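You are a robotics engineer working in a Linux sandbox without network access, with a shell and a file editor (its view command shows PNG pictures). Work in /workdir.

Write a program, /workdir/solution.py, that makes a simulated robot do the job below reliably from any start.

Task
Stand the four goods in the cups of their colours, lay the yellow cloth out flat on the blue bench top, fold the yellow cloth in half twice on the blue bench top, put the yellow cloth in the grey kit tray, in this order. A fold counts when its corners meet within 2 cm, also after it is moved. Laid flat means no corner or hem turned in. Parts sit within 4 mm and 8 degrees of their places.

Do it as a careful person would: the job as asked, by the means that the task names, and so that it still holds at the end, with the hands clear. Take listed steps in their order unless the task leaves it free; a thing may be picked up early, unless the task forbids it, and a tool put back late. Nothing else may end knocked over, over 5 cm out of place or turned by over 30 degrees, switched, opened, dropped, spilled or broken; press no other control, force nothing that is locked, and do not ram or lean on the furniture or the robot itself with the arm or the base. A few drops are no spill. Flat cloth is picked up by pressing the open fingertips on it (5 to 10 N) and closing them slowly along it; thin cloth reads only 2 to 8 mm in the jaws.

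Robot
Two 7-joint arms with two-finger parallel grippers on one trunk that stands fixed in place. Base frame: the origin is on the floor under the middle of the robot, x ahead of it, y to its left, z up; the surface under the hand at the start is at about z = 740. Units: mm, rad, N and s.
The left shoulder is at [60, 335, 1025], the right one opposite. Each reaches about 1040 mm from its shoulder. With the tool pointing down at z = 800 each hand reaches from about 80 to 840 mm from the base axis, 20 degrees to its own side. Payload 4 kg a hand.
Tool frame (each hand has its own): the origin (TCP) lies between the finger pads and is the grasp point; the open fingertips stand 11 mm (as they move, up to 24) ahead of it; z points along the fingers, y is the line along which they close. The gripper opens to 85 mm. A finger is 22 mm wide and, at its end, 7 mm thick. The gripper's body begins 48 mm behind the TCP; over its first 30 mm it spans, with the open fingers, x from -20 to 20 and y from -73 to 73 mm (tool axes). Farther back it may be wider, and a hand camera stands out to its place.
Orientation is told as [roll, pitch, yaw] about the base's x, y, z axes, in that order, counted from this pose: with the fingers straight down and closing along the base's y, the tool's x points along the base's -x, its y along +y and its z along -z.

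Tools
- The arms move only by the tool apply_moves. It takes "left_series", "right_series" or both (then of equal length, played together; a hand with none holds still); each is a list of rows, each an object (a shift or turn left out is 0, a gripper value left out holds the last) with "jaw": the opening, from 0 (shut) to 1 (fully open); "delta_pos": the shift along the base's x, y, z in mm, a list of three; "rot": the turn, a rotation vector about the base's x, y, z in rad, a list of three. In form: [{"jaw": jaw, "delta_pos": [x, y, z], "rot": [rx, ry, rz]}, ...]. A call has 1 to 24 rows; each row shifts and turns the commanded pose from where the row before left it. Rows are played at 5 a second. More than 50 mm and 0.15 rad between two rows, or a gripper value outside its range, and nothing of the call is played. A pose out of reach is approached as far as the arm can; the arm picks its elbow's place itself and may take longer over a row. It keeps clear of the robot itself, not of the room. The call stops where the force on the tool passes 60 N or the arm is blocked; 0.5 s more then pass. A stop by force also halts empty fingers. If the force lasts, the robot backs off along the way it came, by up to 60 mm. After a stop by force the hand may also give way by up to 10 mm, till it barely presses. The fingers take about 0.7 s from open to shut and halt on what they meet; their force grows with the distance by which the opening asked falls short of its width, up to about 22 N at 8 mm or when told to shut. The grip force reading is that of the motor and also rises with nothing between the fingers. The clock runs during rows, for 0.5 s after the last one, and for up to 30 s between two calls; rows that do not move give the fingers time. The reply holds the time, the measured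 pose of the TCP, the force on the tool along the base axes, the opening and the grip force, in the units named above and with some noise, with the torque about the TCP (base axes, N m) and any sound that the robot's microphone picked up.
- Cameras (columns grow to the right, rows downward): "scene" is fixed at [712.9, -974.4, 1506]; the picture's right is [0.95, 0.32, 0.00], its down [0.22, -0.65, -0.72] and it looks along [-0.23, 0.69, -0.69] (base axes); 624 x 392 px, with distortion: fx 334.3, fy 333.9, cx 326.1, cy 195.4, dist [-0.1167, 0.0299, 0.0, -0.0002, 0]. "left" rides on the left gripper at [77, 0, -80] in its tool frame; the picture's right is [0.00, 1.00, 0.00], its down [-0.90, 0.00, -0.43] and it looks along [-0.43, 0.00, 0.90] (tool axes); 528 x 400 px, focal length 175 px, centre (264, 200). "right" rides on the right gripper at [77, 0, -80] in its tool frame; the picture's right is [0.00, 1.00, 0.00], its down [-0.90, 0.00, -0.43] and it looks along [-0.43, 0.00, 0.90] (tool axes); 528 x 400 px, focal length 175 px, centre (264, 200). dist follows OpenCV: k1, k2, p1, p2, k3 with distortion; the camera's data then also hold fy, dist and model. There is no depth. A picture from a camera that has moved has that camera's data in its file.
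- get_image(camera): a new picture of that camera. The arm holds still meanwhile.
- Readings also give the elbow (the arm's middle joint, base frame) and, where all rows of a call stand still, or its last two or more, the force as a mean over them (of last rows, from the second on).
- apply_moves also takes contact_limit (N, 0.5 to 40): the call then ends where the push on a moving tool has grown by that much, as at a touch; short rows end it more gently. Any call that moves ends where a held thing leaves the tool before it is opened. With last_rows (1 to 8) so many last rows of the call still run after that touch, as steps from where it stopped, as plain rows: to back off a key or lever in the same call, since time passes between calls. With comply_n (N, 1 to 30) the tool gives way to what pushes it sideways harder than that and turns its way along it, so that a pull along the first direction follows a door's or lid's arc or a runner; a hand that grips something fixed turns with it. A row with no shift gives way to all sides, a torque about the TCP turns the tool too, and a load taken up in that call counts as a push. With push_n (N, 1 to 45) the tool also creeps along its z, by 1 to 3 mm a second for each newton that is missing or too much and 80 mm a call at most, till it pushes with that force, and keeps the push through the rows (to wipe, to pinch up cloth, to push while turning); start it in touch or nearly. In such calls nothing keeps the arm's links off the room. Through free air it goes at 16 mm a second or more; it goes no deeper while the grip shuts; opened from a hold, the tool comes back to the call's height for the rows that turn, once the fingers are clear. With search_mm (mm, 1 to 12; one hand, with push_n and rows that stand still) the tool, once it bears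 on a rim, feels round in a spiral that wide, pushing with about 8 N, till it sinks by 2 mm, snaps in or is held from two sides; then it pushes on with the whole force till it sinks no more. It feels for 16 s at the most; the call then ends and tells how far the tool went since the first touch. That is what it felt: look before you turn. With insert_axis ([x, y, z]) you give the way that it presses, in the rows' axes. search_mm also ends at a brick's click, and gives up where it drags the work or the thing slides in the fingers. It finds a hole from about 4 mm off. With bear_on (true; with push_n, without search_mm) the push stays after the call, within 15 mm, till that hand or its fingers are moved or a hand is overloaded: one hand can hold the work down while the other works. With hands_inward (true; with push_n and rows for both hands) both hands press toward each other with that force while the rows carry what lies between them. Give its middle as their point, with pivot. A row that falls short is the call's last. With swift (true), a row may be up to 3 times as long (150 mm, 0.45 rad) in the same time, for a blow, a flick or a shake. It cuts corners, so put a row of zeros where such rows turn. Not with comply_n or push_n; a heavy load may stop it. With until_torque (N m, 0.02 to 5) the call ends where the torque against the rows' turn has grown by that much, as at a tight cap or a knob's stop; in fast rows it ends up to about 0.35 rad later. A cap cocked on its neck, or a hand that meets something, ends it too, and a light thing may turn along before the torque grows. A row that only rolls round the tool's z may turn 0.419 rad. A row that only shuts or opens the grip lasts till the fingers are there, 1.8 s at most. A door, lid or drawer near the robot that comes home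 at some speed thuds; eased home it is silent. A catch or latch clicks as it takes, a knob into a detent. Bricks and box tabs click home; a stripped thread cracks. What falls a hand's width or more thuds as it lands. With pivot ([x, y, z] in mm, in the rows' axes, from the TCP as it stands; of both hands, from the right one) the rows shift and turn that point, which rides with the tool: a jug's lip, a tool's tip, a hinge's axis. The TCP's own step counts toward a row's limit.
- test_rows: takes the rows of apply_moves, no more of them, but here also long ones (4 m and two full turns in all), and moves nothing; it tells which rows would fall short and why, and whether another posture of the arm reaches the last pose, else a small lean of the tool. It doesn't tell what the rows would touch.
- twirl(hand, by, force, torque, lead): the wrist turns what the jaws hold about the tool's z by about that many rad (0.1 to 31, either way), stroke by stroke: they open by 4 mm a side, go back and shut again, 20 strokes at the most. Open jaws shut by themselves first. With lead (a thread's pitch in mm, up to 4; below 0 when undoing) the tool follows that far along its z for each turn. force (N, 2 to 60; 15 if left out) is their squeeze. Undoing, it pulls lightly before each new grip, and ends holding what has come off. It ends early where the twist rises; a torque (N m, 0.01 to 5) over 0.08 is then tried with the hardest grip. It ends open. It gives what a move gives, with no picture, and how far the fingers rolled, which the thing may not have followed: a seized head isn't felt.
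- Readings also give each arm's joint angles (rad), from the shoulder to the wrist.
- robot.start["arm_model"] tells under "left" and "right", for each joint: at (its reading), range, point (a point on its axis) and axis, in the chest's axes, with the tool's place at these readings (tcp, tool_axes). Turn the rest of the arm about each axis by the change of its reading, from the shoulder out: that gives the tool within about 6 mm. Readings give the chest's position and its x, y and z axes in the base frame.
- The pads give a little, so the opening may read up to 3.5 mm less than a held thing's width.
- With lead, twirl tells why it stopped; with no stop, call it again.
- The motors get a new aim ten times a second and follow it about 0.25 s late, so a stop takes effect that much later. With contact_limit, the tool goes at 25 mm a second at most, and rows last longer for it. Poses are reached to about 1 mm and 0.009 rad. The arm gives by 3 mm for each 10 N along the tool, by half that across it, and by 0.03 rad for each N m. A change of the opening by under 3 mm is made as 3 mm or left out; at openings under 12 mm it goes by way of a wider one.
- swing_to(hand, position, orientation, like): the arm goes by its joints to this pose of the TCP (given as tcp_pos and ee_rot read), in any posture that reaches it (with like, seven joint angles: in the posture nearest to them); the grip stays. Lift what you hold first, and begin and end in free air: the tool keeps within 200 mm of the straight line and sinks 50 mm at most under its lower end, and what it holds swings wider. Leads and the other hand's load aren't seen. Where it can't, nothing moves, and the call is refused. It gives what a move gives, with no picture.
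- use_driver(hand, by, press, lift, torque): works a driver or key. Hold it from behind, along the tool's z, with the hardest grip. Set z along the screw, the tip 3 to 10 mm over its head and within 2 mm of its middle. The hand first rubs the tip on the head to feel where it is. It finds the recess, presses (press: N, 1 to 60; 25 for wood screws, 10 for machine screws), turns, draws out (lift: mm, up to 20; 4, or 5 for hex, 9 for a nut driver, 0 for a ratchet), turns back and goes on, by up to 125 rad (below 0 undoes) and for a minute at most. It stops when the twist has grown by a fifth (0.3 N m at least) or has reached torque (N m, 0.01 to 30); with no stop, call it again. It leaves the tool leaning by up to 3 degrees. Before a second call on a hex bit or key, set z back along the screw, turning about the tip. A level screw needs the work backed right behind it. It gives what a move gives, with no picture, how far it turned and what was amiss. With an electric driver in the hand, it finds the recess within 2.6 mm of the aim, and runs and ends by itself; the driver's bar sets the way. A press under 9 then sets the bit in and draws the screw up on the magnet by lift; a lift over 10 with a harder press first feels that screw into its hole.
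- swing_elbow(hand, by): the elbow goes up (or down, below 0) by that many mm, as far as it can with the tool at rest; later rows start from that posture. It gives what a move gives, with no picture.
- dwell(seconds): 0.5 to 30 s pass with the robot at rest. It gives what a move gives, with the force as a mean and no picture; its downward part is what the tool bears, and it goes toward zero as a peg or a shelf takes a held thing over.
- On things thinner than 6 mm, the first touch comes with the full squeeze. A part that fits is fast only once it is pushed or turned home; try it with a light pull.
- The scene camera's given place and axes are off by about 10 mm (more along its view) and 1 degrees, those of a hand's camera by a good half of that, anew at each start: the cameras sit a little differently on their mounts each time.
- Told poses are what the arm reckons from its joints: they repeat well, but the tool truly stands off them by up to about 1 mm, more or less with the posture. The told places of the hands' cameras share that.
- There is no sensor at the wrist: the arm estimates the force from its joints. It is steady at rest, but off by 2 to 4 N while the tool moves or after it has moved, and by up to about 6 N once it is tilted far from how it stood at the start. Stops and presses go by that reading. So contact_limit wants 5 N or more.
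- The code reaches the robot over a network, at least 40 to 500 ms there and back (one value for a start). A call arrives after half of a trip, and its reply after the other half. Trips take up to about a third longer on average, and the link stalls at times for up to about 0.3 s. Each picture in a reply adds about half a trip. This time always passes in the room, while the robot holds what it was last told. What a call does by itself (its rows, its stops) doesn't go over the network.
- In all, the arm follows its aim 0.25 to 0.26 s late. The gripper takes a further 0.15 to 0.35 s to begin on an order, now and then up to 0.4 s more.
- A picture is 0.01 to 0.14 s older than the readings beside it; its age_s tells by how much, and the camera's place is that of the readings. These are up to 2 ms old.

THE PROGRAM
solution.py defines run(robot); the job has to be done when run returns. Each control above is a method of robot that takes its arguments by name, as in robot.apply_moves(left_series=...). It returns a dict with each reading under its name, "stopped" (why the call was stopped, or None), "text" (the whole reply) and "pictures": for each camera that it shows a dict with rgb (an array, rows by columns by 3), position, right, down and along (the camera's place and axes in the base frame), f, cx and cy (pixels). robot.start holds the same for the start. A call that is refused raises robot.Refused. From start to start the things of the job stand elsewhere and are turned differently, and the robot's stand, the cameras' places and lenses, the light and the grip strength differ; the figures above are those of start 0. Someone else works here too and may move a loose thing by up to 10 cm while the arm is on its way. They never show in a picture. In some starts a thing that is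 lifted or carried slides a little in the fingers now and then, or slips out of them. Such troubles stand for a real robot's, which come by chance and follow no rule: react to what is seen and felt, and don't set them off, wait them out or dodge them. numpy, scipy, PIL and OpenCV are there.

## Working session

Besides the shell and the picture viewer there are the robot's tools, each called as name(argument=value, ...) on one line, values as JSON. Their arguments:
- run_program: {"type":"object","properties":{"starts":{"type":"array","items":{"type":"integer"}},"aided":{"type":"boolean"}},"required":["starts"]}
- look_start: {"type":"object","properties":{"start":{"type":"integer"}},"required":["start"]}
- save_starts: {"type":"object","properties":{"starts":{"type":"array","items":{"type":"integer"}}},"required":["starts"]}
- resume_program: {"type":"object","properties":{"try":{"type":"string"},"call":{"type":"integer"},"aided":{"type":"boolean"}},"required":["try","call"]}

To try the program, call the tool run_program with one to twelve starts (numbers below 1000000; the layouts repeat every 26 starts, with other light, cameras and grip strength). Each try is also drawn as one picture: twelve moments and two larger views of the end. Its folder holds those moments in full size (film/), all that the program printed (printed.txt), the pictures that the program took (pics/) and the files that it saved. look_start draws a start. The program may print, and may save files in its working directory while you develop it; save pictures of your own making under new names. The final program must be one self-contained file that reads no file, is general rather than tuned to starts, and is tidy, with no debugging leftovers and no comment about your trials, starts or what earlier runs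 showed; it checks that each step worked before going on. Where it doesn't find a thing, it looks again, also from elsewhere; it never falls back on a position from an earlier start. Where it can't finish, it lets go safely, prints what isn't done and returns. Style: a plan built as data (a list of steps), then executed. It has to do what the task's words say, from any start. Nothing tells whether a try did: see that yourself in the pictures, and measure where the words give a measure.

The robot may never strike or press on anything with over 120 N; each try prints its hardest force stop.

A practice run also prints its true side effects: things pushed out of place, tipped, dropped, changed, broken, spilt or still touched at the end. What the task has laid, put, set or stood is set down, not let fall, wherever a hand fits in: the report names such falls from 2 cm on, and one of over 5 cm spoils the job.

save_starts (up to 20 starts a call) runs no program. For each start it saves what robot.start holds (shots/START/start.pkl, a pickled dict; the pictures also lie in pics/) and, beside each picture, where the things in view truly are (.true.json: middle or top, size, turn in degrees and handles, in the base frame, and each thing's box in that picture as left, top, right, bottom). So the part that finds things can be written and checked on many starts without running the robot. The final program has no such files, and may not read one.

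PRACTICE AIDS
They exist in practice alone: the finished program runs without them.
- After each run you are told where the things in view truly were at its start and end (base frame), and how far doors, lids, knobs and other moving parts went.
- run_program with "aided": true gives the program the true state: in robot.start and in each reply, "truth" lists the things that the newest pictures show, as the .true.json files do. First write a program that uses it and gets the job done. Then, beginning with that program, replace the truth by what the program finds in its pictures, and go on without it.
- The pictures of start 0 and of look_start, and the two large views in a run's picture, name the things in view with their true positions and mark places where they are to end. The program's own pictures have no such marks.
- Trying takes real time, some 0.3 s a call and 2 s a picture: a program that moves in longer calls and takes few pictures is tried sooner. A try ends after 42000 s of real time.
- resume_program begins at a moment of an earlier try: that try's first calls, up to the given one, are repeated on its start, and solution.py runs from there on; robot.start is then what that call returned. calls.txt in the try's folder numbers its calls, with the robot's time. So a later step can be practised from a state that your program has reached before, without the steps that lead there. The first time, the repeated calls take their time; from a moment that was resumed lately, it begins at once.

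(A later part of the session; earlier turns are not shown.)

```bash
cd /workdir && cat src/50_job.py src/74_spread.py
```

```text
# ---------------------------------------------------------------- what the robot knows, and looking around

def hand_boxes(opening):
    """The hand as boxes in tool axes: their middles and half sizes."""
    tip, half = fingertip(opening), opening / 2
    spans = [((-20, 20), (-max(half + 31, 58), max(half + 31, 58)), (-78, -48)),    # body
             ((-42, 42), (-62, 62), (-105, -78)),
             ((-62, 46), (-46, 46), (-330, -105)),                                # wrist
             ((35, 108), (-16, 16), (-112, -62)),                                 # camera
             ((35, 95), (-48, 48), (-180, -120))]
    for s in (-1, 1):
        spans += [((-11, 11), sorted((s * half, s * (half + 9))), (tip - 22, tip)),
                  ((-13, 13), sorted((s * half, s * (half + 17))), (tip - 42, tip - 22)),
                  ((-20, 20), sorted((s * half, s * (half + 31))), (-48, tip - 42))]
    spans = np.array(spans, float)
    return spans.mean(2), (spans[..., 1] - spans[..., 0]) / 2


def hand_corners(pose):
    middles, halves = hand_boxes(pose.jaw)
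    signs = np.array(list(itertools.product((-1, 1), repeat=3)))
    return pose.pos + (middles[:, None] + halves[:, None] * signs).reshape(-1, 3) @ pose.rot.T


def hand_gap(pose, points, boxes=slice(None)):
    """The least distance from the hand to any of the points."""
    if not len(points):
        return 99.0
    middles, halves = hand_boxes(pose.jaw)
    over = np.abs(((points - pose.pos) @ pose.rot)[:, None] - middles[boxes]) - halves[boxes]
    return float((np.linalg.norm(np.maximum(over, 0), axis=2) + np.minimum(over.max(2), 0)).min())


TRAVEL_Z = BENCH_Z + 135  # fingertips at this height pass over every good


def above(pose, z=TRAVEL_Z):
    """The pose raised until the lowest part of the hand is at z."""
    return pose._replace(pos=pose.pos + UP * (z - hand_corners(pose)[:, 2].min()))


class Job:
    """The robot together with all that it has found out."""

    def __init__(self, robot):
        self.robot, self.arms = robot, Arms(robot)
        self.cameras, self.views = {}, []
        for hand in HANDS:
            picture = robot.start["pictures"][hand]
            self.cameras[hand] = Camera(picture, self.arms.pos(hand))
            self.cameras[hand].balance(picture)
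            self.views.append(View(hand, self.cameras[hand], picture, self.arms.pos(hand)))
        self.bench = self.tray = None
        self.goods, self.load = {}, None
        self.seated, self.lost, self.upset = set(), set(), set()    # colours of goods
        self.heap = np.zeros((0, 3))
        self.cloth = self.crease = None      # the cloth's outline, and the side of it that is its last fold
        self.cloth_place = np.array([500.0, 200.0])
        self.overhang = False                # whether held cloth may hang beyond the bench's edge
        self.missed_folds = 0

    def look(self, hand):
        picture = self.robot.get_image(camera=hand)["pictures"][hand]
        self.views = self.views[-15:] + [View(hand, self.cameras[hand], picture, self.arms.pos(hand))]
        return self.views[-1]

    def pose(self, hand):
        return Pose(self.arms.pos(hand), self.arms.rot(hand), self.arms.opening(hand))

    def go(self, *legs, **options):
        """Move, and treat any stop as trouble."""
        stopped = self.arms.move(*legs, **options)
        if stopped:
            raise Trouble(stopped)

    def draw_back(self, leg):
        """Move open hands off the cloth; that it leaves them on the way is no trouble."""
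        if self.arms.move(leg):
            self.go(leg)

    def rise(self, hand):
        """A leg straight up to where the hand passes over all goods, if it is not there yet."""
        here = self.pose(hand)
        return {hand: Pose(at(here.pos, max(here.pos[2], above(here).pos[2])))}

    def travel(self, hand, goal):
        """Legs that take the empty hand over everything to a pose above the goods."""
        start = self.rise(hand)[hand].pos
        path = self.arms.trace([{hand: Pose(start)}, {hand: goal}])[hand]
        lowest = min(hand_corners(pose._replace(jaw=goal.jaw))[:, 2].min() for pose in path if pose.pos[2] > start[2] - 1 or pose.jaw is not None)
        extra = UP * max(0.0, TRAVEL_Z - 5 - lowest)
        return [{hand: Pose(start + extra)}, {hand: goal._replace(pos=goal.pos + extra)}, {hand: goal}]

    def shift(self, goals):
        """Take both hands over the goods to their goals: together, or one after the other if that keeps the arms apart."""
        def gap(legs):
            path = self.arms.trace(legs)
            return min(15.0, *(arm_gap(dict(zip(HANDS, poses))) for poses in zip(path["left"][1:], path["right"][1:])))

        rise = {**self.rise("left"), **self.rise("right")}
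        orders = [[goals]] + [[{hand: goals[hand]} for hand in order] for order in itertools.permutations(HANDS)]
        self.go(*max(([rise] + legs for legs in orders), key=gap), {})

    def unwind(self):
        """Lift each empty hand whose arm has fallen short of a pose, been blocked or bent its wrist the wrong way,
        and swing that arm back to how it stood at first."""
        start = self.robot.start
        for hand in sorted(self.arms.cramped):
            self.arms.move({hand: Pose(at(self.arms.pos(hand), max(self.arms.pos(hand)[2], TRAVEL_Z + 80)))})
            if self.arms.pos(hand)[2] > TRAVEL_Z + 60:
                with contextlib.suppress(Trouble):
                    self.arms.call("swing_to", hand=hand, position=list(start[hand + "_tcp_pos"]),
                                   orientation=list(start[hand + "_ee_rot"]), like=list(start[hand + "_joint angles"]))
        self.arms.cramped.clear()

    def look_from(self, hand, pose):
        self.go(*self.travel(hand, pose), {})
        return self.look(hand)

    def wall_gap(self, pose):
        """The least distance from the hand to the walls behind and left of the bench."""
        return float(self.bench.margins(hand_corners(pose))[:, [1, 3]].min())

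    def obstacles(self, without=None):
        """Points on the tray and on the goods."""
        ahead, left = (np.linspace(-half, half, int(half / 4)) for half in TRAY_HALF)
        rim = [self.tray.point(u, v) for u in ahead for v in left[[0, -1]]]
        rim += [self.tray.point(u, v) for u in (ahead[0], CUP_ROW - 35, ahead[-1]) for v in left]
        cups = [self.tray.cup(colour) + (radius + 2) * circle(16) for colour, (_, radius) in CUPS.items()]
        goods = [placing.cloud() for colour, placing in self.goods.items() if colour != without]
        return np.concatenate([at(rim, TRAY_RIM_Z), at(np.concatenate(cups), CUP_RIM_Z)] + goods)

    def resting(self, hand):
        """A pose high up at the hand's own side, out of the other hand's way."""
        y = min(self.bench.left - 190, 340.0) if hand == "left" else -400.0
        return Pose(np.array([400.0, y, 1080.0]), tool(SIDE[hand] * 1.2), JAW_MAX)


def viewpoint(hand, xy, z, yaw, pitch=0.0):
    """A pose from which the hand's camera has xy well in view, drawn in until the arm reaches it."""
    rot = tool(yaw, pitch)
    pos = at(xy, z) + at(along(yaw), 0.0) * (77 - (z + 80 - BENCH_Z) * np.tan(0.36 - pitch))
    for _ in range(60):
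        if ease(hand, pos, rot) > 0:
            break
        outward = unit(at(pos - SHOULDER[hand], 0.0))
        pos = pos + 10 * outward * (1 if norm((pos - SHOULDER[hand])[:2]) < 450 else -1)
    return Pose(pos, rot, JAW_MAX)


def facing(hand, xy, twist):
    """The yaw that points away from the hand's shoulder toward xy, twisted the way that its wrist turns."""
    return heading(xy - SHOULDER[hand][:2]) + SIDE[hand] * twist


def bench_tour(job, height=1020.0):
    """Pictures from above that together cover the bench."""
    bench = job.bench
    for hand, y in (("right", bench.right + 250), ("right", bench.right + 500), ("left", bench.left - 280)):
        for x in (bench.near + 180, bench.far - 150):
            xy = np.array([x, y])
            other = HANDS[hand == "left"]
            job.go({hand: Pose(at(job.arms.pos(hand), max(job.arms.pos(hand)[2], TRAVEL_Z + 40)))},
                   {hand: viewpoint(hand, xy, height, facing(hand, xy, 0.5)), other: job.resting(other)}, {})
            yield job.look(hand)


def trace_heap(views, bench):
    """Points that are yellow in every picture that shows them."""
    grid = np.stack(np.meshgrid(np.arange(bench.near, bench.far, 12.0), np.arange(bench.right, bench.left, 12.0),
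                                BENCH_Z + np.array([8.0, 30, 50, 70])), -1).reshape(-1, 3)
    yellow, bare = np.zeros(len(grid)), np.zeros(len(grid))
    for view in views:
        pixels = view.project(grid)
        yellow += view.inside(pixels) * sample(view.mask("yellow"), pixels)
        bare += view.inside(pixels) * sample(view.mask("blue"), pixels)
    return grid[(yellow > 1.5) & (bare < 0.5)]


def get_bearings(job):
    """Look at the cups and the bench's edges from several poses, and calibrate both cameras on them."""
    job.bench = rough_bench(job.views)
    job.arms.side_wall = job.bench.left
    found = next(filter(None, map(spot_cups, itertools.chain(job.views[-1:], bench_tour(job)))), None)
    if not found:
        raise Trouble("the tray's cups were not found")
    job.tray = found[0]
    for _ in range(3):
        cups = job.tray.point(CUP_ROW, 0)
        end = np.array([(job.bench.near + job.bench.far) / 2 - 60, job.bench.left - 230])
        views = []
        for z, twist, pitch in ((1000, 0.25, 0.0), (880, 0.25, 0.25), (880, 1.6, 0.1), (880, 3.1, 0.1)):
            left = Pose(at([np.clip(end[0], 420, 600), min(end[1], 330)], z + 15), tool(twist + 0.4 * (twist < 3), 0.0), JAW_MAX)
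            job.go({"right": viewpoint("right", cups, z, facing("right", cups, twist), pitch), "left": left}, {})
            views += [job.look(hand) for hand in HANDS]
        job.bench, job.tray, agreement = calibrate(views, job.cameras)
        if agreement > 0.85:
            job.arms.side_wall = job.bench.left
            job.heap = trace_heap(views, job.bench)
            if len(job.heap):
                job.cloth_place = job.heap[:, :2].mean(0)
            return
    raise Trouble("the cameras could not be calibrated")
# ---------------------------------------------------------------- spreading the cloth

# One lift and lay: by a "tip" alone, by the two ends of the "length", or by the corners of an "edge";
# a "turn" is a lift by two opposite sides after which the cloth is laid the other side up.
Lift = namedtuple("Lift", "kind hold lay")


def tip_grip(outline, index, opening=48.0):
    """A grip that closes across a tip of the outline."""
    tip = outline.points[index]
    flanks = outline.points[(index + np.r_[-22:-8, 9:23]) % len(outline.points)]
    inward = unit(flanks.mean(0) - tip)
    return Grip(tip + 26 * inward, heading(inward), opening)


def flank_grip(outline, index, partner, opening):
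    """A grip on the edge beside a tip, on the side that lies farther from the line to the partner tip."""
    points = outline.points
    flanks = [points[(index + way * np.array([26, 36, 46])) % len(points)][::way] for way in (1, -1)]
    axis = unit(points[partner] - points[index])
    before, place, after = max(flanks, key=lambda flank: abs(cross(axis, flank[1] - points[index])))
    inward = across(unit(after - before))
    return Grip(place + 12 * inward, heading(inward), opening)


def corner_grip(outline, index, partner, opening):
    """A grip at a corner that closes along the edge toward the partner corner, with the inner finger at rest."""
    if outline.angles(50.0)[index] < 1.2:
        return tip_grip(outline, index)
    corner = outline.points[index]
    edge = unit(outline.points[partner] - corner)
    inward = across(edge) * np.sign(cross(edge, outline.middle - corner))
    xy = corner + edge * (opening / 2 + 5) + 11 * inward
    for _ in range(20):
        inner, outer = (outline.depth(xy + side * opening / 2 * edge) for side in (1, -1))
        if inner < 8:
            xy = xy + 1.5 * inward
        elif outer < 4:
            xy = xy + 1.5 * edge
    return Grip(xy, heading(inward), opening, opening / 2 * edge)


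def edge_pairs(outline, last):
    """Pairs of corners, as (cost, first, second), ordered by how much they look like the ends of one of the
    cloth's own edges. What trailed in the last lay hung lowest, so it is a true corner."""
    points, angles = outline.points, outline.angles(30.0)
    ahead = points @ last.lay.direction if last else np.zeros(len(points))
    ahead = (ahead - ahead.min()) / (200 if outline.spread > 0.92 else 15)
    pairs = []
    for first, second in itertools.permutations(outline.corners, 2):
        chord = points[second] - points[first]
        offsets = cross(outline.between(first, second) - points[first], unit(chord))
        if 210 < norm(chord) < 345 and offsets.max() < 70:
            cost = max(CLOTH - 5 - norm(chord), 3 * (norm(chord) - CLOTH - 8), 0) / 25
            cost += offsets.max() / 12 - offsets.min() / 25 + ahead[[first, second]].min()
            bluntness = np.maximum(np.abs(angles[[first, second]] - np.pi / 2) - 0.2, 0).sum()
            pairs.append((cost + bluntness * (2 if outline.spread > 0.6 else 1), first, second))
    return sorted(pairs)


def has_side_hem(outline, line):
    """Whether nearly flat cloth is narrower along a line than across it. Such a hem stays turned in while the cloth
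    hangs from that line, so the cloth is laid askew, for the hands to reach one of its long edges next."""
    sides = np.roll(outline.sides, -outline.side_toward(across(line)))
    return outline.spread > 0.88 and sides[::2].mean() < sides[1::2].mean() - 15


def lift_by_two(job, kind, grips):
    """The lift by two grips, laid sideways on, or None if the arms cannot make it."""
    def lays_for(hold):
        body = cross(along(hold.heading), job.cloth.middle - hold.middle)
        signs = [np.sign(body) * (1 if kind == "turn" else -1)] if abs(body) > 40 else [1, -1]
        length = 230.0 if kind == "turn" else 295 * min(1.0, 295 / hold.span)
        width, angles, drags = max(hold.span, CLOTH), [0, 0.3, -0.3], []
        if kind == "edge" and has_side_hem(job.cloth, along(hold.heading)):
            angles = [0.75, -0.75, 0.5, -0.5]
        elif kind == "edge" and job.cloth.spread > 0.8 and -1 in signs:
            drags = plan_drags(job, width, 305.0, (60, 35))
        return drags + plan_landings(job, np.pi / 2 + np.array(angles), hold.span, width, length, [460, 400, 340], signs)

    hold, lay, comfort = best_hold(job, grips, lays_for)
    debug("comfort", comfort)
    return Lift(kind, hold, lay) if comfort > 0 and hold.span > 165 else None


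def side_grips(outline, k, share, inset, opening):
    """Grips that close along side k, at a share of its length, and along the opposite side, straight across."""
    return [Grip(point + inset * inward, heading(inward), opening)
            for point, inward in (outline.side_point(k, share), outline.side_point((k + 2) % 4, 1 - share))]


def lift_to_turn(job, way, opening):
    """The lift that turns the cloth over. It leaves a wide flap with the corner that lies in this direction on top."""
    k = job.cloth.corner_toward(way)
    options = sorted([(k, 0.22), ((k - 1) % 4, 0.78)], key=lambda side: abs(job.cloth.side_point(*side)[1][0]))
    return next(filter(None, (lift_by_two(job, "turn", side_grips(job.cloth, *side, 12.0, opening)) for side in options)), None)


def lift_by_edge(job, last, limit, opening):
    outline = job.cloth
    for cost, first, second in edge_pairs(outline, last)[:4]:
        debug("pair", cost, outline.points[first].round(), outline.points[second].round())
        grips = [corner_grip(outline, first, second, opening), corner_grip(outline, second, first, opening)]
        lift = cost < limit and lift_by_two(job, "edge", grips)
        if lift:
            lift.hold.slack = np.clip(CLOTH - 8 - norm(outline.points[first] - outline.points[second]), 0, 14)
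            return lift
    return None


def lift_by_length(job, last, opening):
    """One grip is taken beside the blunter end, so that the two free corners do not come to lie on each other."""
    outline, points = job.cloth, job.cloth.points
    distances = np.linalg.norm(points[:, None] - points, axis=2)
    ends = np.unravel_index(distances.argmax(), distances.shape)
    if distances.max() < 290:
        return None
    if last.kind == "tip":
        sharp, blunt = sorted(ends, key=lambda end: -points[end] @ last.lay.direction)
    else:
        sharp, blunt = sorted(ends, key=lambda end: outline.angles(60.0)[end])
    second = flank_grip(outline, blunt, sharp, opening) if distances.max() > 350 else tip_grip(outline, blunt)
    return lift_by_two(job, "length", [tip_grip(outline, sharp), second])


def lift_by_tip(job, last, opening, skip):
    """The lift by the tip that trailed last, else by another one, else by a place within the outline,
    leaving out so many that have failed."""
    outline = job.cloth
    merits = np.linalg.norm(outline.points - outline.middle, axis=1) - 12 * outline.angles(24.0)
    if last:
        merits -= outline.points @ last.lay.direction
    tips = sorted({*outline.corners, merits.argmax()}, key=lambda index: -merits[index])
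    grips = [tip_grip(outline, index, opening) for index in tips[:4]]
    grips += [Grip((point + outline.middle) / 2, yaw, opening)
              for point in [outline.middle, *outline.points[tips[:4]]] for yaw in job.tray.yaw + np.array([0, np.pi / 2])]
    lays = plan_landings(job, [0.0, -0.5], 0.0, 220, 410.0, [490, 450, 410], [1])
    holds = (best_hold(job, [grip], lambda _: lays) for grip in grips if outline.depth(grip.xy) > 0)
    lifts = list(itertools.islice((Lift("tip", hold, lay) for hold, lay, comfort in holds if comfort > -5), skip + 1))
    if not lifts:
        raise Trouble("the cloth lies out of reach")
    return lifts[skip % len(lifts)]


def next_lift(job, history, misses, blunt):
    """Choose how to lift the cloth next. Hung from one tip, it shows a true corner; hung by its length, a second
    one next to it; hung by these two, it opens. A narrow grip takes the top layer alone but may miss."""
    spread, last, kinds = job.cloth.spread, (history or [None])[-1], [lift.kind for lift in history]
    opening = (44.0 if spread > 0.85 else 40.0 if spread > 0.56 else 36.0) + 5 * min(misses, 4)
    lift = blunt and lift_to_turn(job, blunt[0], opening)
    patience = 9 if spread > 0.8 else 6
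    if spread > 0.56 and kinds[-patience:] != ["edge"] * patience or kinds[-1:] == ["length"]:
        lift = lift or lift_by_edge(job, last, 9.0, opening)
    elif kinds[-1:] != ["edge"]:
        lift = lift_by_edge(job, last, 1.2, opening)
    # Where the first rounds have not opened the cloth, it is hung from two tips in turn.
    second_tip = kinds.count("tip") > 2 and kinds[-1] == "tip" != kinds[-2]
    if not lift and kinds[-1:] != ["length"] and "tip" in kinds[-3:] and not second_tip:
        lift = lift_by_length(job, last, opening)
    return lift or lift_by_tip(job, last, (40.0 if kinds.count("tip") > 1 else 48.0) + 6 * min(misses, 5), misses // 2)


def spread_cloth(job):
    """Lift and lay the cloth, each time by better corners, and smooth it until it lies flat and ready to fold."""
    history, misses = [], 0
    for _ in range(40):
        try:
            look_at_cloth(job)
            last = history[-1] if history else None
            turns, blunt = [lift.kind for lift in history].count("turn"), None
            if not last or last.kind != "turn":
                blunt = smooth_cloth(job, last.lay.direction if last else along(0.0), UPRIGHT + max(turns - 1, 0))
            if blunt == [] and plan_first_fold(job):
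                return
            lift = next_lift(job, history, misses, blunt)
            debug_hold(lift.hold, lift.lay, lift.kind)
            if not pinch(job, lift.hold):
                misses += 1
                continue
            hang_and_lay(job, lift.hold, lift.lay)
            open_hands(job, {hand: SIDE[hand] * norm(grip.draw) * along(lift.lay.heading)
                             for hand, grip in lift.hold.grips.items()}, 56.0)
            history, misses = history + [lift], 0
            job.cloth_place = lift.lay.end - (205 if lift.kind == "tip" else 140) * lift.lay.direction
        except Trouble as trouble:
            note(f"The cloth needs another try: {trouble}.")
            free_hands(job)
            history, misses = [], misses + 1
            if misses > 7:
                break
    raise Trouble("the cloth does not lie flat")
```

```bash
cd /workdir && cat src/70_cloth_seen.py src/73_smooth.py; cat exp/dbg.py exp/near.py exp/v.py dev/hook.py
```

```text
# ---------------------------------------------------------------- the cloth's outline

CLOTH = 315.0    # side of the square cloth
SPACING = 2.0    # between the points of an outline


def cross(a, b):
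    return a[..., 0] * b[..., 1] - a[..., 1] * b[..., 0]


class Outline:
    """The cloth's silhouette on a level surface, as evenly spaced points that run anticlockwise."""

    def __init__(self, points):
        points = gaussian_filter1d(points, 0.8, axis=0, mode="wrap")
        area = cross(points, np.roll(points, -1, 0)).sum() / 2
        loop = np.r_[points, points[:1]][::int(np.sign(area))]
        run = np.r_[0, np.cumsum(np.linalg.norm(np.diff(loop, axis=0), axis=1))]
        self.points = np.stack([np.interp(np.arange(0, run[-1], SPACING), run, loop[:, k]) for k in (0, 1)], 1)
        self.area = abs(float(area))
        moments = cv2.moments(self.points.astype(np.float32))
        self.middle = np.array([moments["m10"], moments["m01"]]) / moments["m00"]

    @property
    def spread(self):
        """The share of the cloth's full area that it covers."""
        return self.area / CLOTH ** 2

    def angles(self, arm):
        """The inner angle at every point, between the points that far before and after it."""
        steps = int(arm / SPACING)
        before, after = (np.roll(self.points, shift, 0) - self.points for shift in (steps, -steps))
        return np.arctan2(cross(after, before), (after * before).sum(1)) % (2 * np.pi)

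    @cached_property
    def corners(self):
        """Indices of the points where the outline bends sharply outward."""
        angles = (self.angles(10.0) + self.angles(24.0) + self.angles(44.0)) / 3
        return np.flatnonzero((angles == minimum_filter1d(angles, 17, mode="wrap")) & (angles < 2.5))

    def between(self, first, last):
        """The points from one index on to another."""
        return self.points[(first + np.arange((last - first) % len(self.points) + 1)) % len(self.points)]

    def depth(self, xy):
        """How far a point lies inside the outline."""
        return cv2.pointPolygonTest(self.points.astype(np.float32), tuple(map(float, xy)), True)

    @cached_property
    def frame(self):
        """The four corners, anticlockwise, of the quadrilateral whose sides fit the outline best."""
        corners = cv2.boxPoints(cv2.minAreaRect(self.points.astype(np.float32))).astype(float)
        corners = corners[::int(np.sign(cross(corners[1] - corners[0], corners[2] - corners[1])))]
        for _ in range(3):
            sides = np.roll(corners, -1, 0) - corners
            offsets = self.points[:, None] - corners
            nearest = np.abs(cross(sides, offsets) / np.linalg.norm(sides, axis=1)).argmin(1)
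            shares = (offsets * sides).sum(2) / (sides ** 2).sum(1)
            lines = []
            for k in range(4):
                points = self.points[(nearest == k) & (np.abs(shares[:, k] - 0.5) < 0.42)]
                points = points if len(points) > 5 else corners[[k, (k + 1) % 4]]
                lines.append(cv2.fitLine(points.astype(np.float32), cv2.DIST_L1, 0, 0.01, 0.01).reshape(2, 2))
            if any(abs(cross(lines[k - 1][0], lines[k][0])) < 0.5 for k in range(4)):
                break
            corners = np.array([p + u * cross(q - p, v) / cross(u, v)
                                for (u, p), (v, q) in zip(lines[-1:] + lines, lines)], float)
        return corners

    @cached_property
    def tips(self):
        """The frame's corners, moved to where they just enclose the outline close by."""
        tips = []
        for k, corner in enumerate(self.frame):
            normals = np.array([across(unit(self.frame[k - 1] - corner)), across(unit(corner - self.frame[(k + 1) % 4]))])
            close = self.points[np.linalg.norm(self.points - corner, axis=1) < self.corner_gaps[k] + 20]
            tips.append(np.linalg.solve(normals, (close @ normals.T).max(0)))
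        return np.array(tips)

    @property
    def sides(self):
        return np.linalg.norm(np.roll(self.frame, -1, 0) - self.frame, axis=1)

    @property
    def corner_gaps(self):
        """How far the outline stays from each corner of its frame."""
        return np.linalg.norm(self.points[:, None] - self.frame, axis=2).min(0)

    def corner_toward(self, way):
        """The index of the frame's corner that lies farthest in a direction."""
        return int(np.argmax(self.frame @ way))

    def side_toward(self, way):
        """The index of the frame's side, and of its first corner, that faces a direction."""
        return int(np.argmax(cross(way, np.roll(self.frame, -1, 0) - self.frame)))

    def side_point(self, k, share=0.5):
        """The place on the outline at a share of the way along the frame's side k, and the inward direction there."""
        a, b, c, d = np.roll(self.frame, -k, 0)
        point = a + share * (b - a)
        inward = unit(d + share * (c - d) - point)
        offsets = self.points - point
        close = (np.abs(cross(offsets, inward)) < 30) & (offsets @ inward < 60)
        return point + inward * (np.median(offsets[close] @ inward) if close.any() else 0.0), inward

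    @property
    def raggedness(self):
        """The greatest distance from the outline to its frame."""
        frame = self.frame.astype(np.float32)
        return max(abs(cv2.pointPolygonTest(frame, tuple(point), True)) for point in self.points)


def trace_cloth(view, level=BENCH_Z + 2):
    """The outline of the largest yellow patch in a picture (or None), and whether all of it shows."""
    count, labels, stats, _ = cv2.connectedComponentsWithStats(cv2.morphologyEx(view.mask("yellow"), cv2.MORPH_CLOSE, disc(1)))
    if count < 2 or stats[1:, cv2.CC_STAT_AREA].max() < 300:
        return None, False
    patch = (labels == 1 + stats[1:, cv2.CC_STAT_AREA].argmax()).astype(np.uint8)
    pixels, normals = view.outline(patch)
    if len(pixels) < 30:
        return None, False
    beyond = pixels + 4 * normals
    fingers = (sample(view.hsv[..., 1], beyond) < 0.2) & (beyond[:, 1] > 0.55 * view.size[1])
    whole = view.inside(cv2.findNonZero(patch)[:, 0], 5).all() and fingers.sum() < 4
    return Outline(view.on_level(pixels, level)), bool(whole)


def bluntness(view, outline, k):
    """How far the cloth's border in a close picture stays from where the edges at the outline's corner k would meet."""
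    corner = outline.frame[k]
    points = view.on_level(view.outline(view.mask("yellow"))[0], BENCH_Z + 2)
    points = points[np.linalg.norm(points - corner, axis=1) < 90]
    lines = []
    for j in (1, -1):
        edge = unit(outline.frame[(k + j) % 4] - corner)
        near = points[(np.abs((points - corner) @ edge - 36) < 20) & (np.abs(cross(edge, points - corner)) < 14)]
        if len(near) < 10:
            return max(outline.corner_gaps[k], 12.0)
        lines.append((np.median(cross(edge, near - corner)), edge))
    offsets, edges = zip(*lines)
    meeting = corner + np.linalg.solve([across(edge) for edge in edges], offsets)
    outward = -unit(edges[0] + edges[1])
    return float(((meeting - points) @ outward).min())
# ---------------------------------------------------------------- smoothing the cloth with the fingertips

# By how much a corner falls short of a right angle's tip, at most, if it lies flat, and if only its tip stands up.
SHARP, UPRIGHT = 5.0, 7.0


def stroke_poses(hand, way, yaw):
    """Poses of one orientation with the shut fingertips just above the places along a way."""
    rot = max((reaching(hand, at(xy, BENCH_Z), yaw) for xy in way), key=slant).rot
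    return [Pose(at(xy, BENCH_Z + 5) - rot[:, 2] * fingertip(0.0), rot, 0.0) for xy in way]


def stroke_options(job, hand, way):
    """The hand's poses along a way at its three best yaws, as (comfort, poses)."""
    options = []
    for twist in np.arange(8) * np.pi / 4:
        poses = stroke_poses(hand, way, heading(way[-1] - way[0]) + twist)
        comfort = min(30.0, 3 * clearance(job, poses), *(ease(hand, pose.pos, pose.rot) for pose in poses))
        options.append((comfort - 6 * abs(np.cos(twist)) - 25 * slant(poses[0]) - 100 * (comfort < 0), poses))
    return sorted(options, key=lambda option: -option[0])[:3]


def plan_strokes(job, ways):
    """Share two ways out to the hands and turn each hand as suits it best. Returns the comfort and the poses."""
    options = []
    for order in itertools.permutations(ways):
        choices = [stroke_options(job, hand, way) for hand, way in zip(HANDS, order)]
        for (first, left), (second, right) in itertools.product(*choices):
            pairs = [dict(zip(HANDS, poses)) for poses in zip(left, right)]
            gap = min(map(arm_gap, pairs + [hovering(pairs[0]), hovering(pairs[-1])]))
            options.append((first + second + min(gap, 20) - 100 * (gap < 0), {"left": left, "right": right}))
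    return max(options, key=lambda option: option[0])


def start_stroke(job, way, push):
    """Touch the cloth at the start of a way with the shut fingertips of the hand that suits it best. Returns that hand
    and its poses along the way at the height of the touch."""
    comfort, hand, poses = max(((comfort - 20 * arm_cost, hand, poses) for arm_cost, hand in enumerate(HANDS)
                                for comfort, poses in stroke_options(job, hand, way)), key=lambda option: option[0])
    if comfort < -50:
        return None, []
    debug_stroke({hand: poses}, push)
    approach(job, {hand: poses[0]})
    job.go({hand: Pose(), "rows": 3}, push_n=push)
    return hand, [pose._replace(pos=pose.pos + job.arms.pos(hand) - poses[0].pos) for pose in poses]


def end_stroke(job, poses):
    job.go({**{hand: Pose(job.arms.pos(hand) + 40 * UP) for hand in poses}, "step": 20}, hovering(poses))
    look_at_cloth(job)


def tug(job, k):
    """Press a fingertip on the very tip of the cloth's corner k and draw it outward, which opens a pleat behind it."""
    outline = job.cloth
    outward = unit(outline.frame[k] - outline.middle)
    tip = outline.points[np.argmax(outline.points @ outward)]
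    hand, poses = start_stroke(job, [tip - 2 * outward, outline.frame[k] + 14 * outward], 4.0)
    if hand:
        job.go({hand: poses[1], "step": 8}, push_n=4.0)
        end_stroke(job, {hand: poses[1]})


def brush(job, k):
    """Sweep a fingertip outward just above the cloth's corner k, which turns a flap on top of it out,
    and press that flat."""
    corner, gap = job.cloth.frame[k], job.cloth.corner_gaps[k]
    hand, poses = start_stroke(job, [corner + depth * unit(job.cloth.middle - corner) for depth in (2 * gap + 28, 12, 2)], 3.0)
    if hand:
        start, end, tip = (Pose(pose.pos + 3 * UP) for pose in poses)
        job.go({hand: start}, {hand: end, "step": 8})
        job.go({hand: tip, "rows": 4}, push_n=5.0)
        end_stroke(job, {hand: poses[2]})


def plan_unhook(job, hinge, outward, opening):
    """The hand that best pinches a flap at its hinge, and its poses: open, shut, and along an arc over the cloth."""
    def comfort(option):
        hand, poses = option
        return (min(30.0, 3 * clearance(job, poses), roll_room(hand, poses), *(ease(hand, pose.pos, pose.rot) for pose in poses))
                - 60 * slant(poses[0]) - 10 * (hand == "right"))

    def poses_for(hand, yaw):
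        rot = max((reaching(hand, tip, yaw, level=True) for tip in tips), key=slant).rot
        return [Pose(tip - rot[:, 2] * fingertip(jaw), rot, jaw) for tip, jaw in zip(tips, [opening] + [0.0] * 7)]

    tips = [at(hinge - (opening / 2 - 1) * outward, BENCH_Z + 5)]
    tips += [at(hinge - 55 * (1 - np.cos(angle)) * outward, BENCH_Z + 5 + 48 * np.sin(angle)) for angle in np.linspace(0, 3.0, 7)]
    option = max(((hand, poses_for(hand, heading(outward) + way * np.pi / 2)) for hand in HANDS for way in (1, -1)), key=comfort)
    return option if comfort(option) > -45 else (None, [])


def unhook(job, k):
    """Take the crease out of a small flap on top of the cloth's corner k by bending it the other way: sweep the flap up
    between the fingers, peel the corner back by it, press it down there and lay it out again."""
    outward = unit(job.cloth.frame[k] - job.cloth.middle)
    hinge = job.cloth.frame[k] + ((job.cloth.points - job.cloth.frame[k]) @ outward).max() * outward
    hand, poses = plan_unhook(job, hinge, outward, norm(job.cloth.frame[k] - hinge) + 16)
    if not hand:
        return
    debug_stroke({hand: poses})
    approach(job, {hand: poses[0]}, {hand: poses[-1]})
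    job.go({hand: Pose(), "rows": 5}, push_n=push_reading(job, [hand], 3.0))
    offset = (job.arms.pos(hand)[2] + 2.5 - poses[0].pos[2]) * UP
    start, shut, *arc = (pose._replace(pos=pose.pos + offset) for pose in poses)
    job.go(*({hand: Pose(start.pos + share * (shut.pos - start.pos), None, (1 - share) * start.jaw)}
             for share in np.linspace(0, 1, 5)), {"rows": 4})
    debug_look(job, hand, "hook1")
    job.go(*({hand: pose, "step": 15} for pose in arc))
    job.go({hand: Pose(), "rows": 6}, push_n=push_reading(job, [hand], 6.0))
    job.go(*({hand: pose, "step": 15} for pose in arc[::-1] + [Pose(shut.pos + at(6 * outward, 3.0))]))
    open_hands(job, {hand: 14 * outward}, 20.0)
    look_at_cloth(job)


def corner_spot(outline, k, depth):
    """The place nearest to the frame's corner k that lies this deep inside the outline."""
    corner = outline.frame[k % 4]
    grid = corner + np.stack(np.meshgrid(*[np.arange(-120.0, 121, 3)] * 2), -1).reshape(-1, 2)
    for xy in grid[np.argsort(np.linalg.norm(grid - corner, axis=1))]:
        if outline.depth(xy) >= depth:
            return xy
    return outline.middle


def plan_tow(job, outline, k):
    """Poses for both hands that draw the cloth away by the corners of side k, or None if there is no room for it."""
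    first, second = (corner_spot(outline, k + j, 15.0) for j in (0, 1))
    edge = unit(second - first)
    outward = -across(edge)
    wider = np.clip((CLOTH - 35 - norm(second - first)) / 2, 0, 10) * edge
    for distance in (90.0, 65.0, 40.0):
        if cloth_room(job, outline.frame[[k, (k + 1) % 4]] + distance * outward).min() > -12:
            comfort, poses = plan_strokes(job, [[xy, xy + distance / 2 * outward + side * wider, xy + distance * outward + side * wider]
                                               for xy, side in ((first, -1), (second, 1))])
            if comfort > -50:
                return poses
    return None


def tow(job, k):
    """Press the shut fingertips on the corners of side k and draw the cloth along, which straightens all that trails."""
    arms, poses = job.arms, plan_tow(job, job.cloth, k)
    if not poses:
        return
    debug_stroke(poses)
    approach(job, {hand: path[0] for hand, path in poses.items()})
    job.go({**{hand: Pose() for hand in HANDS}, "rows": 3}, push_n=4.5)
    shifts = {hand: arms.pos(hand) - path[0].pos for hand, path in poses.items()}
    job.go(*({**{hand: Pose(path[k].pos + shifts[hand]) for hand, path in poses.items()}, "step": 12} for k in (1, 2)), push_n=4.5)
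    job.cloth_place = job.cloth.middle + (poses["left"][-1].pos - poses["left"][0].pos)[:2]
    end_stroke(job, {hand: path[-1] for hand, path in poses.items()})


def is_square(outline):
    """Whether the outline is the cloth's whole square, with no hem turned in."""
    debug("square?", outline.spread, outline.sides, outline.corner_gaps, outline.raggedness)
    return outline.spread > 0.97 and outline.sides.min() > CLOTH - 11 and outline.raggedness < 5 + 0.7 * outline.corner_gaps.max()


def shortfall(job, k):
    """By how much the cloth's corner k is blunt; unless it plainly is, look at it closely."""
    if job.cloth.corner_gaps[k] > 14:
        return job.cloth.corner_gaps[k]
    xy = np.minimum(job.cloth.frame[k], [job.bench.far - 100, job.bench.left - 170])
    job.shift(with_parked({"left": overhead(xy, 240)}))
    gap = bluntness(job.look("left"), job.cloth, k)
    debug_corner(job, k, gap)
    return gap


def open_corner(job, way):
    """Work on the corner that lies in a direction until it is sharp, repeating a remedy only while things improve.
    Returns by how much it stays blunt."""
    before = {}
    while True:
        k = job.cloth.corner_toward(way)
        gap = shortfall(job, k)
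        tip = np.argmax(job.cloth.points @ (job.cloth.frame[k] - job.cloth.middle))
        pointed = minimum_filter1d(job.cloth.angles(10.0), 5, mode="wrap")[tip] < 2.25
        suits = {tug: pointed and unhook not in before, brush: gap > 14, unhook: 6.5 < gap < 24}
        remedy = next((each for each in suits if suits[each] and gap < before.get(each, np.inf) - 2), None)
        if not remedy or not SHARP < gap < 36:
            return gap
        before[remedy] = gap
        remedy(job, k)


def smooth_cloth(job, direction, tolerance):
    """Tow the cloth against the direction of its lay, to the sides and forward while that may help, and open its
    corners. Returns the directions of the corners that stay turned in, or None if it needs another lay anyway."""
    for _ in range(2):
        for way, least in zip((-direction, across(direction), -across(direction), direction), (0.72, 0.85, 0.88, 0.9)):
            if is_square(job.cloth) or job.cloth.spread < least:
                break
            k = job.cloth.side_toward(way)
            if job.cloth.corner_gaps[[k, (k + 1) % 4]].max() < 26:
                tow(job, k)
        if job.cloth.spread < 0.91 or job.cloth.corner_gaps.max() > 36:
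            return None
        blunt = [way for way in job.cloth.frame - job.cloth.middle if open_corner(job, way) > tolerance]
        if blunt or is_square(job.cloth):
            return blunt
    return None
# ======== dev helpers for the cloth stage
import os
_LIMIT = 1000
VAR = dict(trip=7.0, bias=8.0, lee=8.0, pics=True, depth=43.0, push=13.0, splay=0.08, tilt=0.12)
def truth(job):
    for e in _LOG[::-1]:
        for t in e[1].get('truth') or []:
            if 'own_corners' in t: return t
def debug_tell(job, label, outline=None):
    t = truth(job)
    if not t: note(label, 'call', len(_LOG) - 1); return
    c = np.array(t['own_corners'])
    d = [norm(c[k] - c[(k + 1) % 4]) for k in range(4)] + [norm(c[0] - c[2]), norm(c[1] - c[3])]
    note(label, 'call', len(_LOG) - 1, c.astype(int).tolist(), np.round(d).astype(int).tolist(), 'open', t['lies_open'], 'top', t['top_z'], 'err %.0f/%.0f' % (max(d), max(norm((a - b)[:2]) for a in c for b in c)))
def debug_look(job, hands, label):
    t = truth(job); a = job.arms
    if t:
        c = np.array(t['own_corners']); c = c[np.argsort(c[:, 2])]
        note('res', label, 'call', len(_LOG), 'rel', (c - a.tip('right')).round().astype(int).tolist(), 'jaws', a.opening('right'), a.opening('left'), 'tip', a.tip('right').round(), 'F', a.force('right').round())
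    if VAR['pics']:
        for h in hands.split(): job.look(h)
def debug_corner(job, k, gap):
    note('corner', len(_LOG) - 1, k, gap)
def debug_hold(hold, lay, kind='fold'):
    note('hold', len(_LOG) - 1, {h: [*np.round(g.xy, 1).tolist(), round(float(g.yaw), 2), g.opening] for h, g in hold.grips.items()}, 'span', hold.span, 'lay', lay.end, lay.direction, round(norm(lay.end - lay.stops[0].middle)), kind, 'slack', hold.slack, 'drag' if lay.over_edge else 'land')
def debug_stroke(poses, push=0):
    note('stroke', [[(p.pos + p.rot[:, 2] * fingertip(0.0))[:2].round().astype(int).tolist() for p in path] for path in poses.values()], 'comfort', 0, [round(slant(p[0]), 2) for p in poses.values()])
def soft_goods(job):
    try: stand_goods(job)
    except Trouble as t: note('goods failed', t); free_carrier(job)
PLAN[1] = PLAN[1]._replace(action=soft_goods)
def near_pose(job, xy, yaw, pitch, back, floor):
    rot = tool(yaw, pitch)
    pose = above(Pose(at(xy - back * along(yaw), BENCH_Z) - rot @ np.array([77.0, 0, -80]), rot, JAW_MAX), floor + 26)
    points = job.obstacles()
    while hand_gap(pose, points) < 8: pose = pose._replace(pos=pose.pos + 3 * UP)
    return pose
def near_looks(job, xy, floor, views, label):
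    for yaw, pitch, back in views:
        pose = near_pose(job, xy, yaw, pitch, back, floor)
        hand = max(HANDS, key=lambda h: min(ease(h, pose.pos, pose.rot), 20 + (h == 'right')))
        e = ease(hand, pose.pos, pose.rot)
        if e < -5 or job.wall_gap(pose) < 15: note('res near skip', round(yaw, 2), pitch, round(e)); continue
        job.shift({**with_parked({hand: pose}), hand: above(pose)}); job.go({hand: pose}, {}); v = job.look(hand)
        note('res near', label, 'call', len(_LOG) - 1, hand, 'yaw %.2f pitch %.2f' % (yaw, pitch), 'eye', (v.eye - at(xy, floor)).round())
def debug_near(job, outline, floor):
    if not VAR.get("closeups", True): return
    if not outline: return
    c = outline.tips[outline.corner_toward(np.array([-1.0, -1.0]))]; d = heading(outline.middle - c); c = c + 8 * along(d)
    if floor == BENCH_Z and c[1] > 200: return
    near_looks(job, c, floor, [(d - 0.45, -0.6, 42), (d, -0.6, 48), (d + 0.45, -0.6, 42)], 'bench' if floor == BENCH_Z else 'tray')
_LIMIT = 1200
_stow = PLAN[5].action
def stow_var(job):
    k = int(abs(job.robot.start['left_tcp_pos'][0]) * 10) % 2
    VAR.update(depth=(41.0, 47.0)[k]); note('variant', VAR['tilt'], VAR['depth']); _stow(job)
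PLAN[5] = PLAN[5]._replace(action=stow_var)
# ======== dev only
import pickle as _pk, time as _tm, traceback as _tb
np.set_printoptions(precision=2, suppress=True, linewidth=220)
_f = open('dbg.txt', 'w'); _LOG = []
def _fmt(x):
    if isinstance(x, (float, np.floating)): return '%.2f' % x
    if isinstance(x, (Tray, Bench)): return str(np.array(x))
    return str(x)
def debug(*a): print('   ', *map(_fmt, a), file=_f, flush=True)
def note(*a): print('##', *map(_fmt, a), file=_f, flush=True)
class _Rec:
    def __init__(s, r): s._r = r; s.start = r.start; s.Refused = r.Refused; _LOG.append(('start', r.start, {}))
    def __getattr__(s, n):
        def f(**k):
            t = _tm.time(); r = getattr(s._r, n)(**k); _LOG.append((n, r, k))
            o = {a: b for a, b in k.items() if 'series' not in a}
            if 'left_tcp_pos' in r:
                hs = [h for h in HANDS if h + '_series' in k or k.get('hand') == h]
                print(len(_LOG) - 1, 't%.1f' % r['t'], n if n != 'apply_moves' else 'mv%d' % len(k[hs[0] + '_series']), o or '',
                      *['%s%s w%.1f F%s e%d' % (h[0], np.round(r[h + '_tcp_pos']).astype(int).tolist(), r[h + '_gripper_width'], np.round(r[h + '_contact_force']).astype(int).tolist(), r[h + '_elbow'][1]) for h in hs],
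                      r['stopped'] or '', *[f'{a}: {b}' for a, b in r.items() if 'reach' in a or 'sound' in a or 'heard' in a], file=_f, flush=True)
            else: print(len(_LOG) - 1, n, o, file=_f, flush=True)
            if r.get('t', 0) > globals().get('_LIMIT', 1e9): raise RuntimeError('dev time limit')
            return r
        return f
_run = run
_JOBS = []; _init0 = Job.__init__
def _init1(self, robot): _JOBS.append(self); _init0(self, robot)
Job.__init__ = _init1
def run(robot):
    t = _tm.time()
    try: _run(_Rec(robot))
    except Exception: print(_tb.format_exc(), file=_f, flush=True); print('CRASH')
    finally:
        print('wall %.0f cpu %.0f' % (_tm.time() - t, _tm.process_time()), file=_f, flush=True)
        for _, r, _k in _LOG:
            for p in (r.get('pictures') or {}).values():
                if 'rgb' in p: p['jpg'] = cv2.imencode('.jpg', p.pop('rgb')[..., ::-1], [cv2.IMWRITE_JPEG_QUALITY, 96, cv2.IMWRITE_JPEG_SAMPLING_FACTOR, cv2.IMWRITE_JPEG_SAMPLING_FACTOR_444])[1].tobytes()
        _pk.dump(_LOG, open('log.pkl', 'wb'))
        j = _JOBS[0]
        _pk.dump(dict(cams={h: vars(c) for h, c in j.cameras.items()}, bench=tuple(j.bench), tray=tuple(j.tray)), open('job.pkl', 'wb'))
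```

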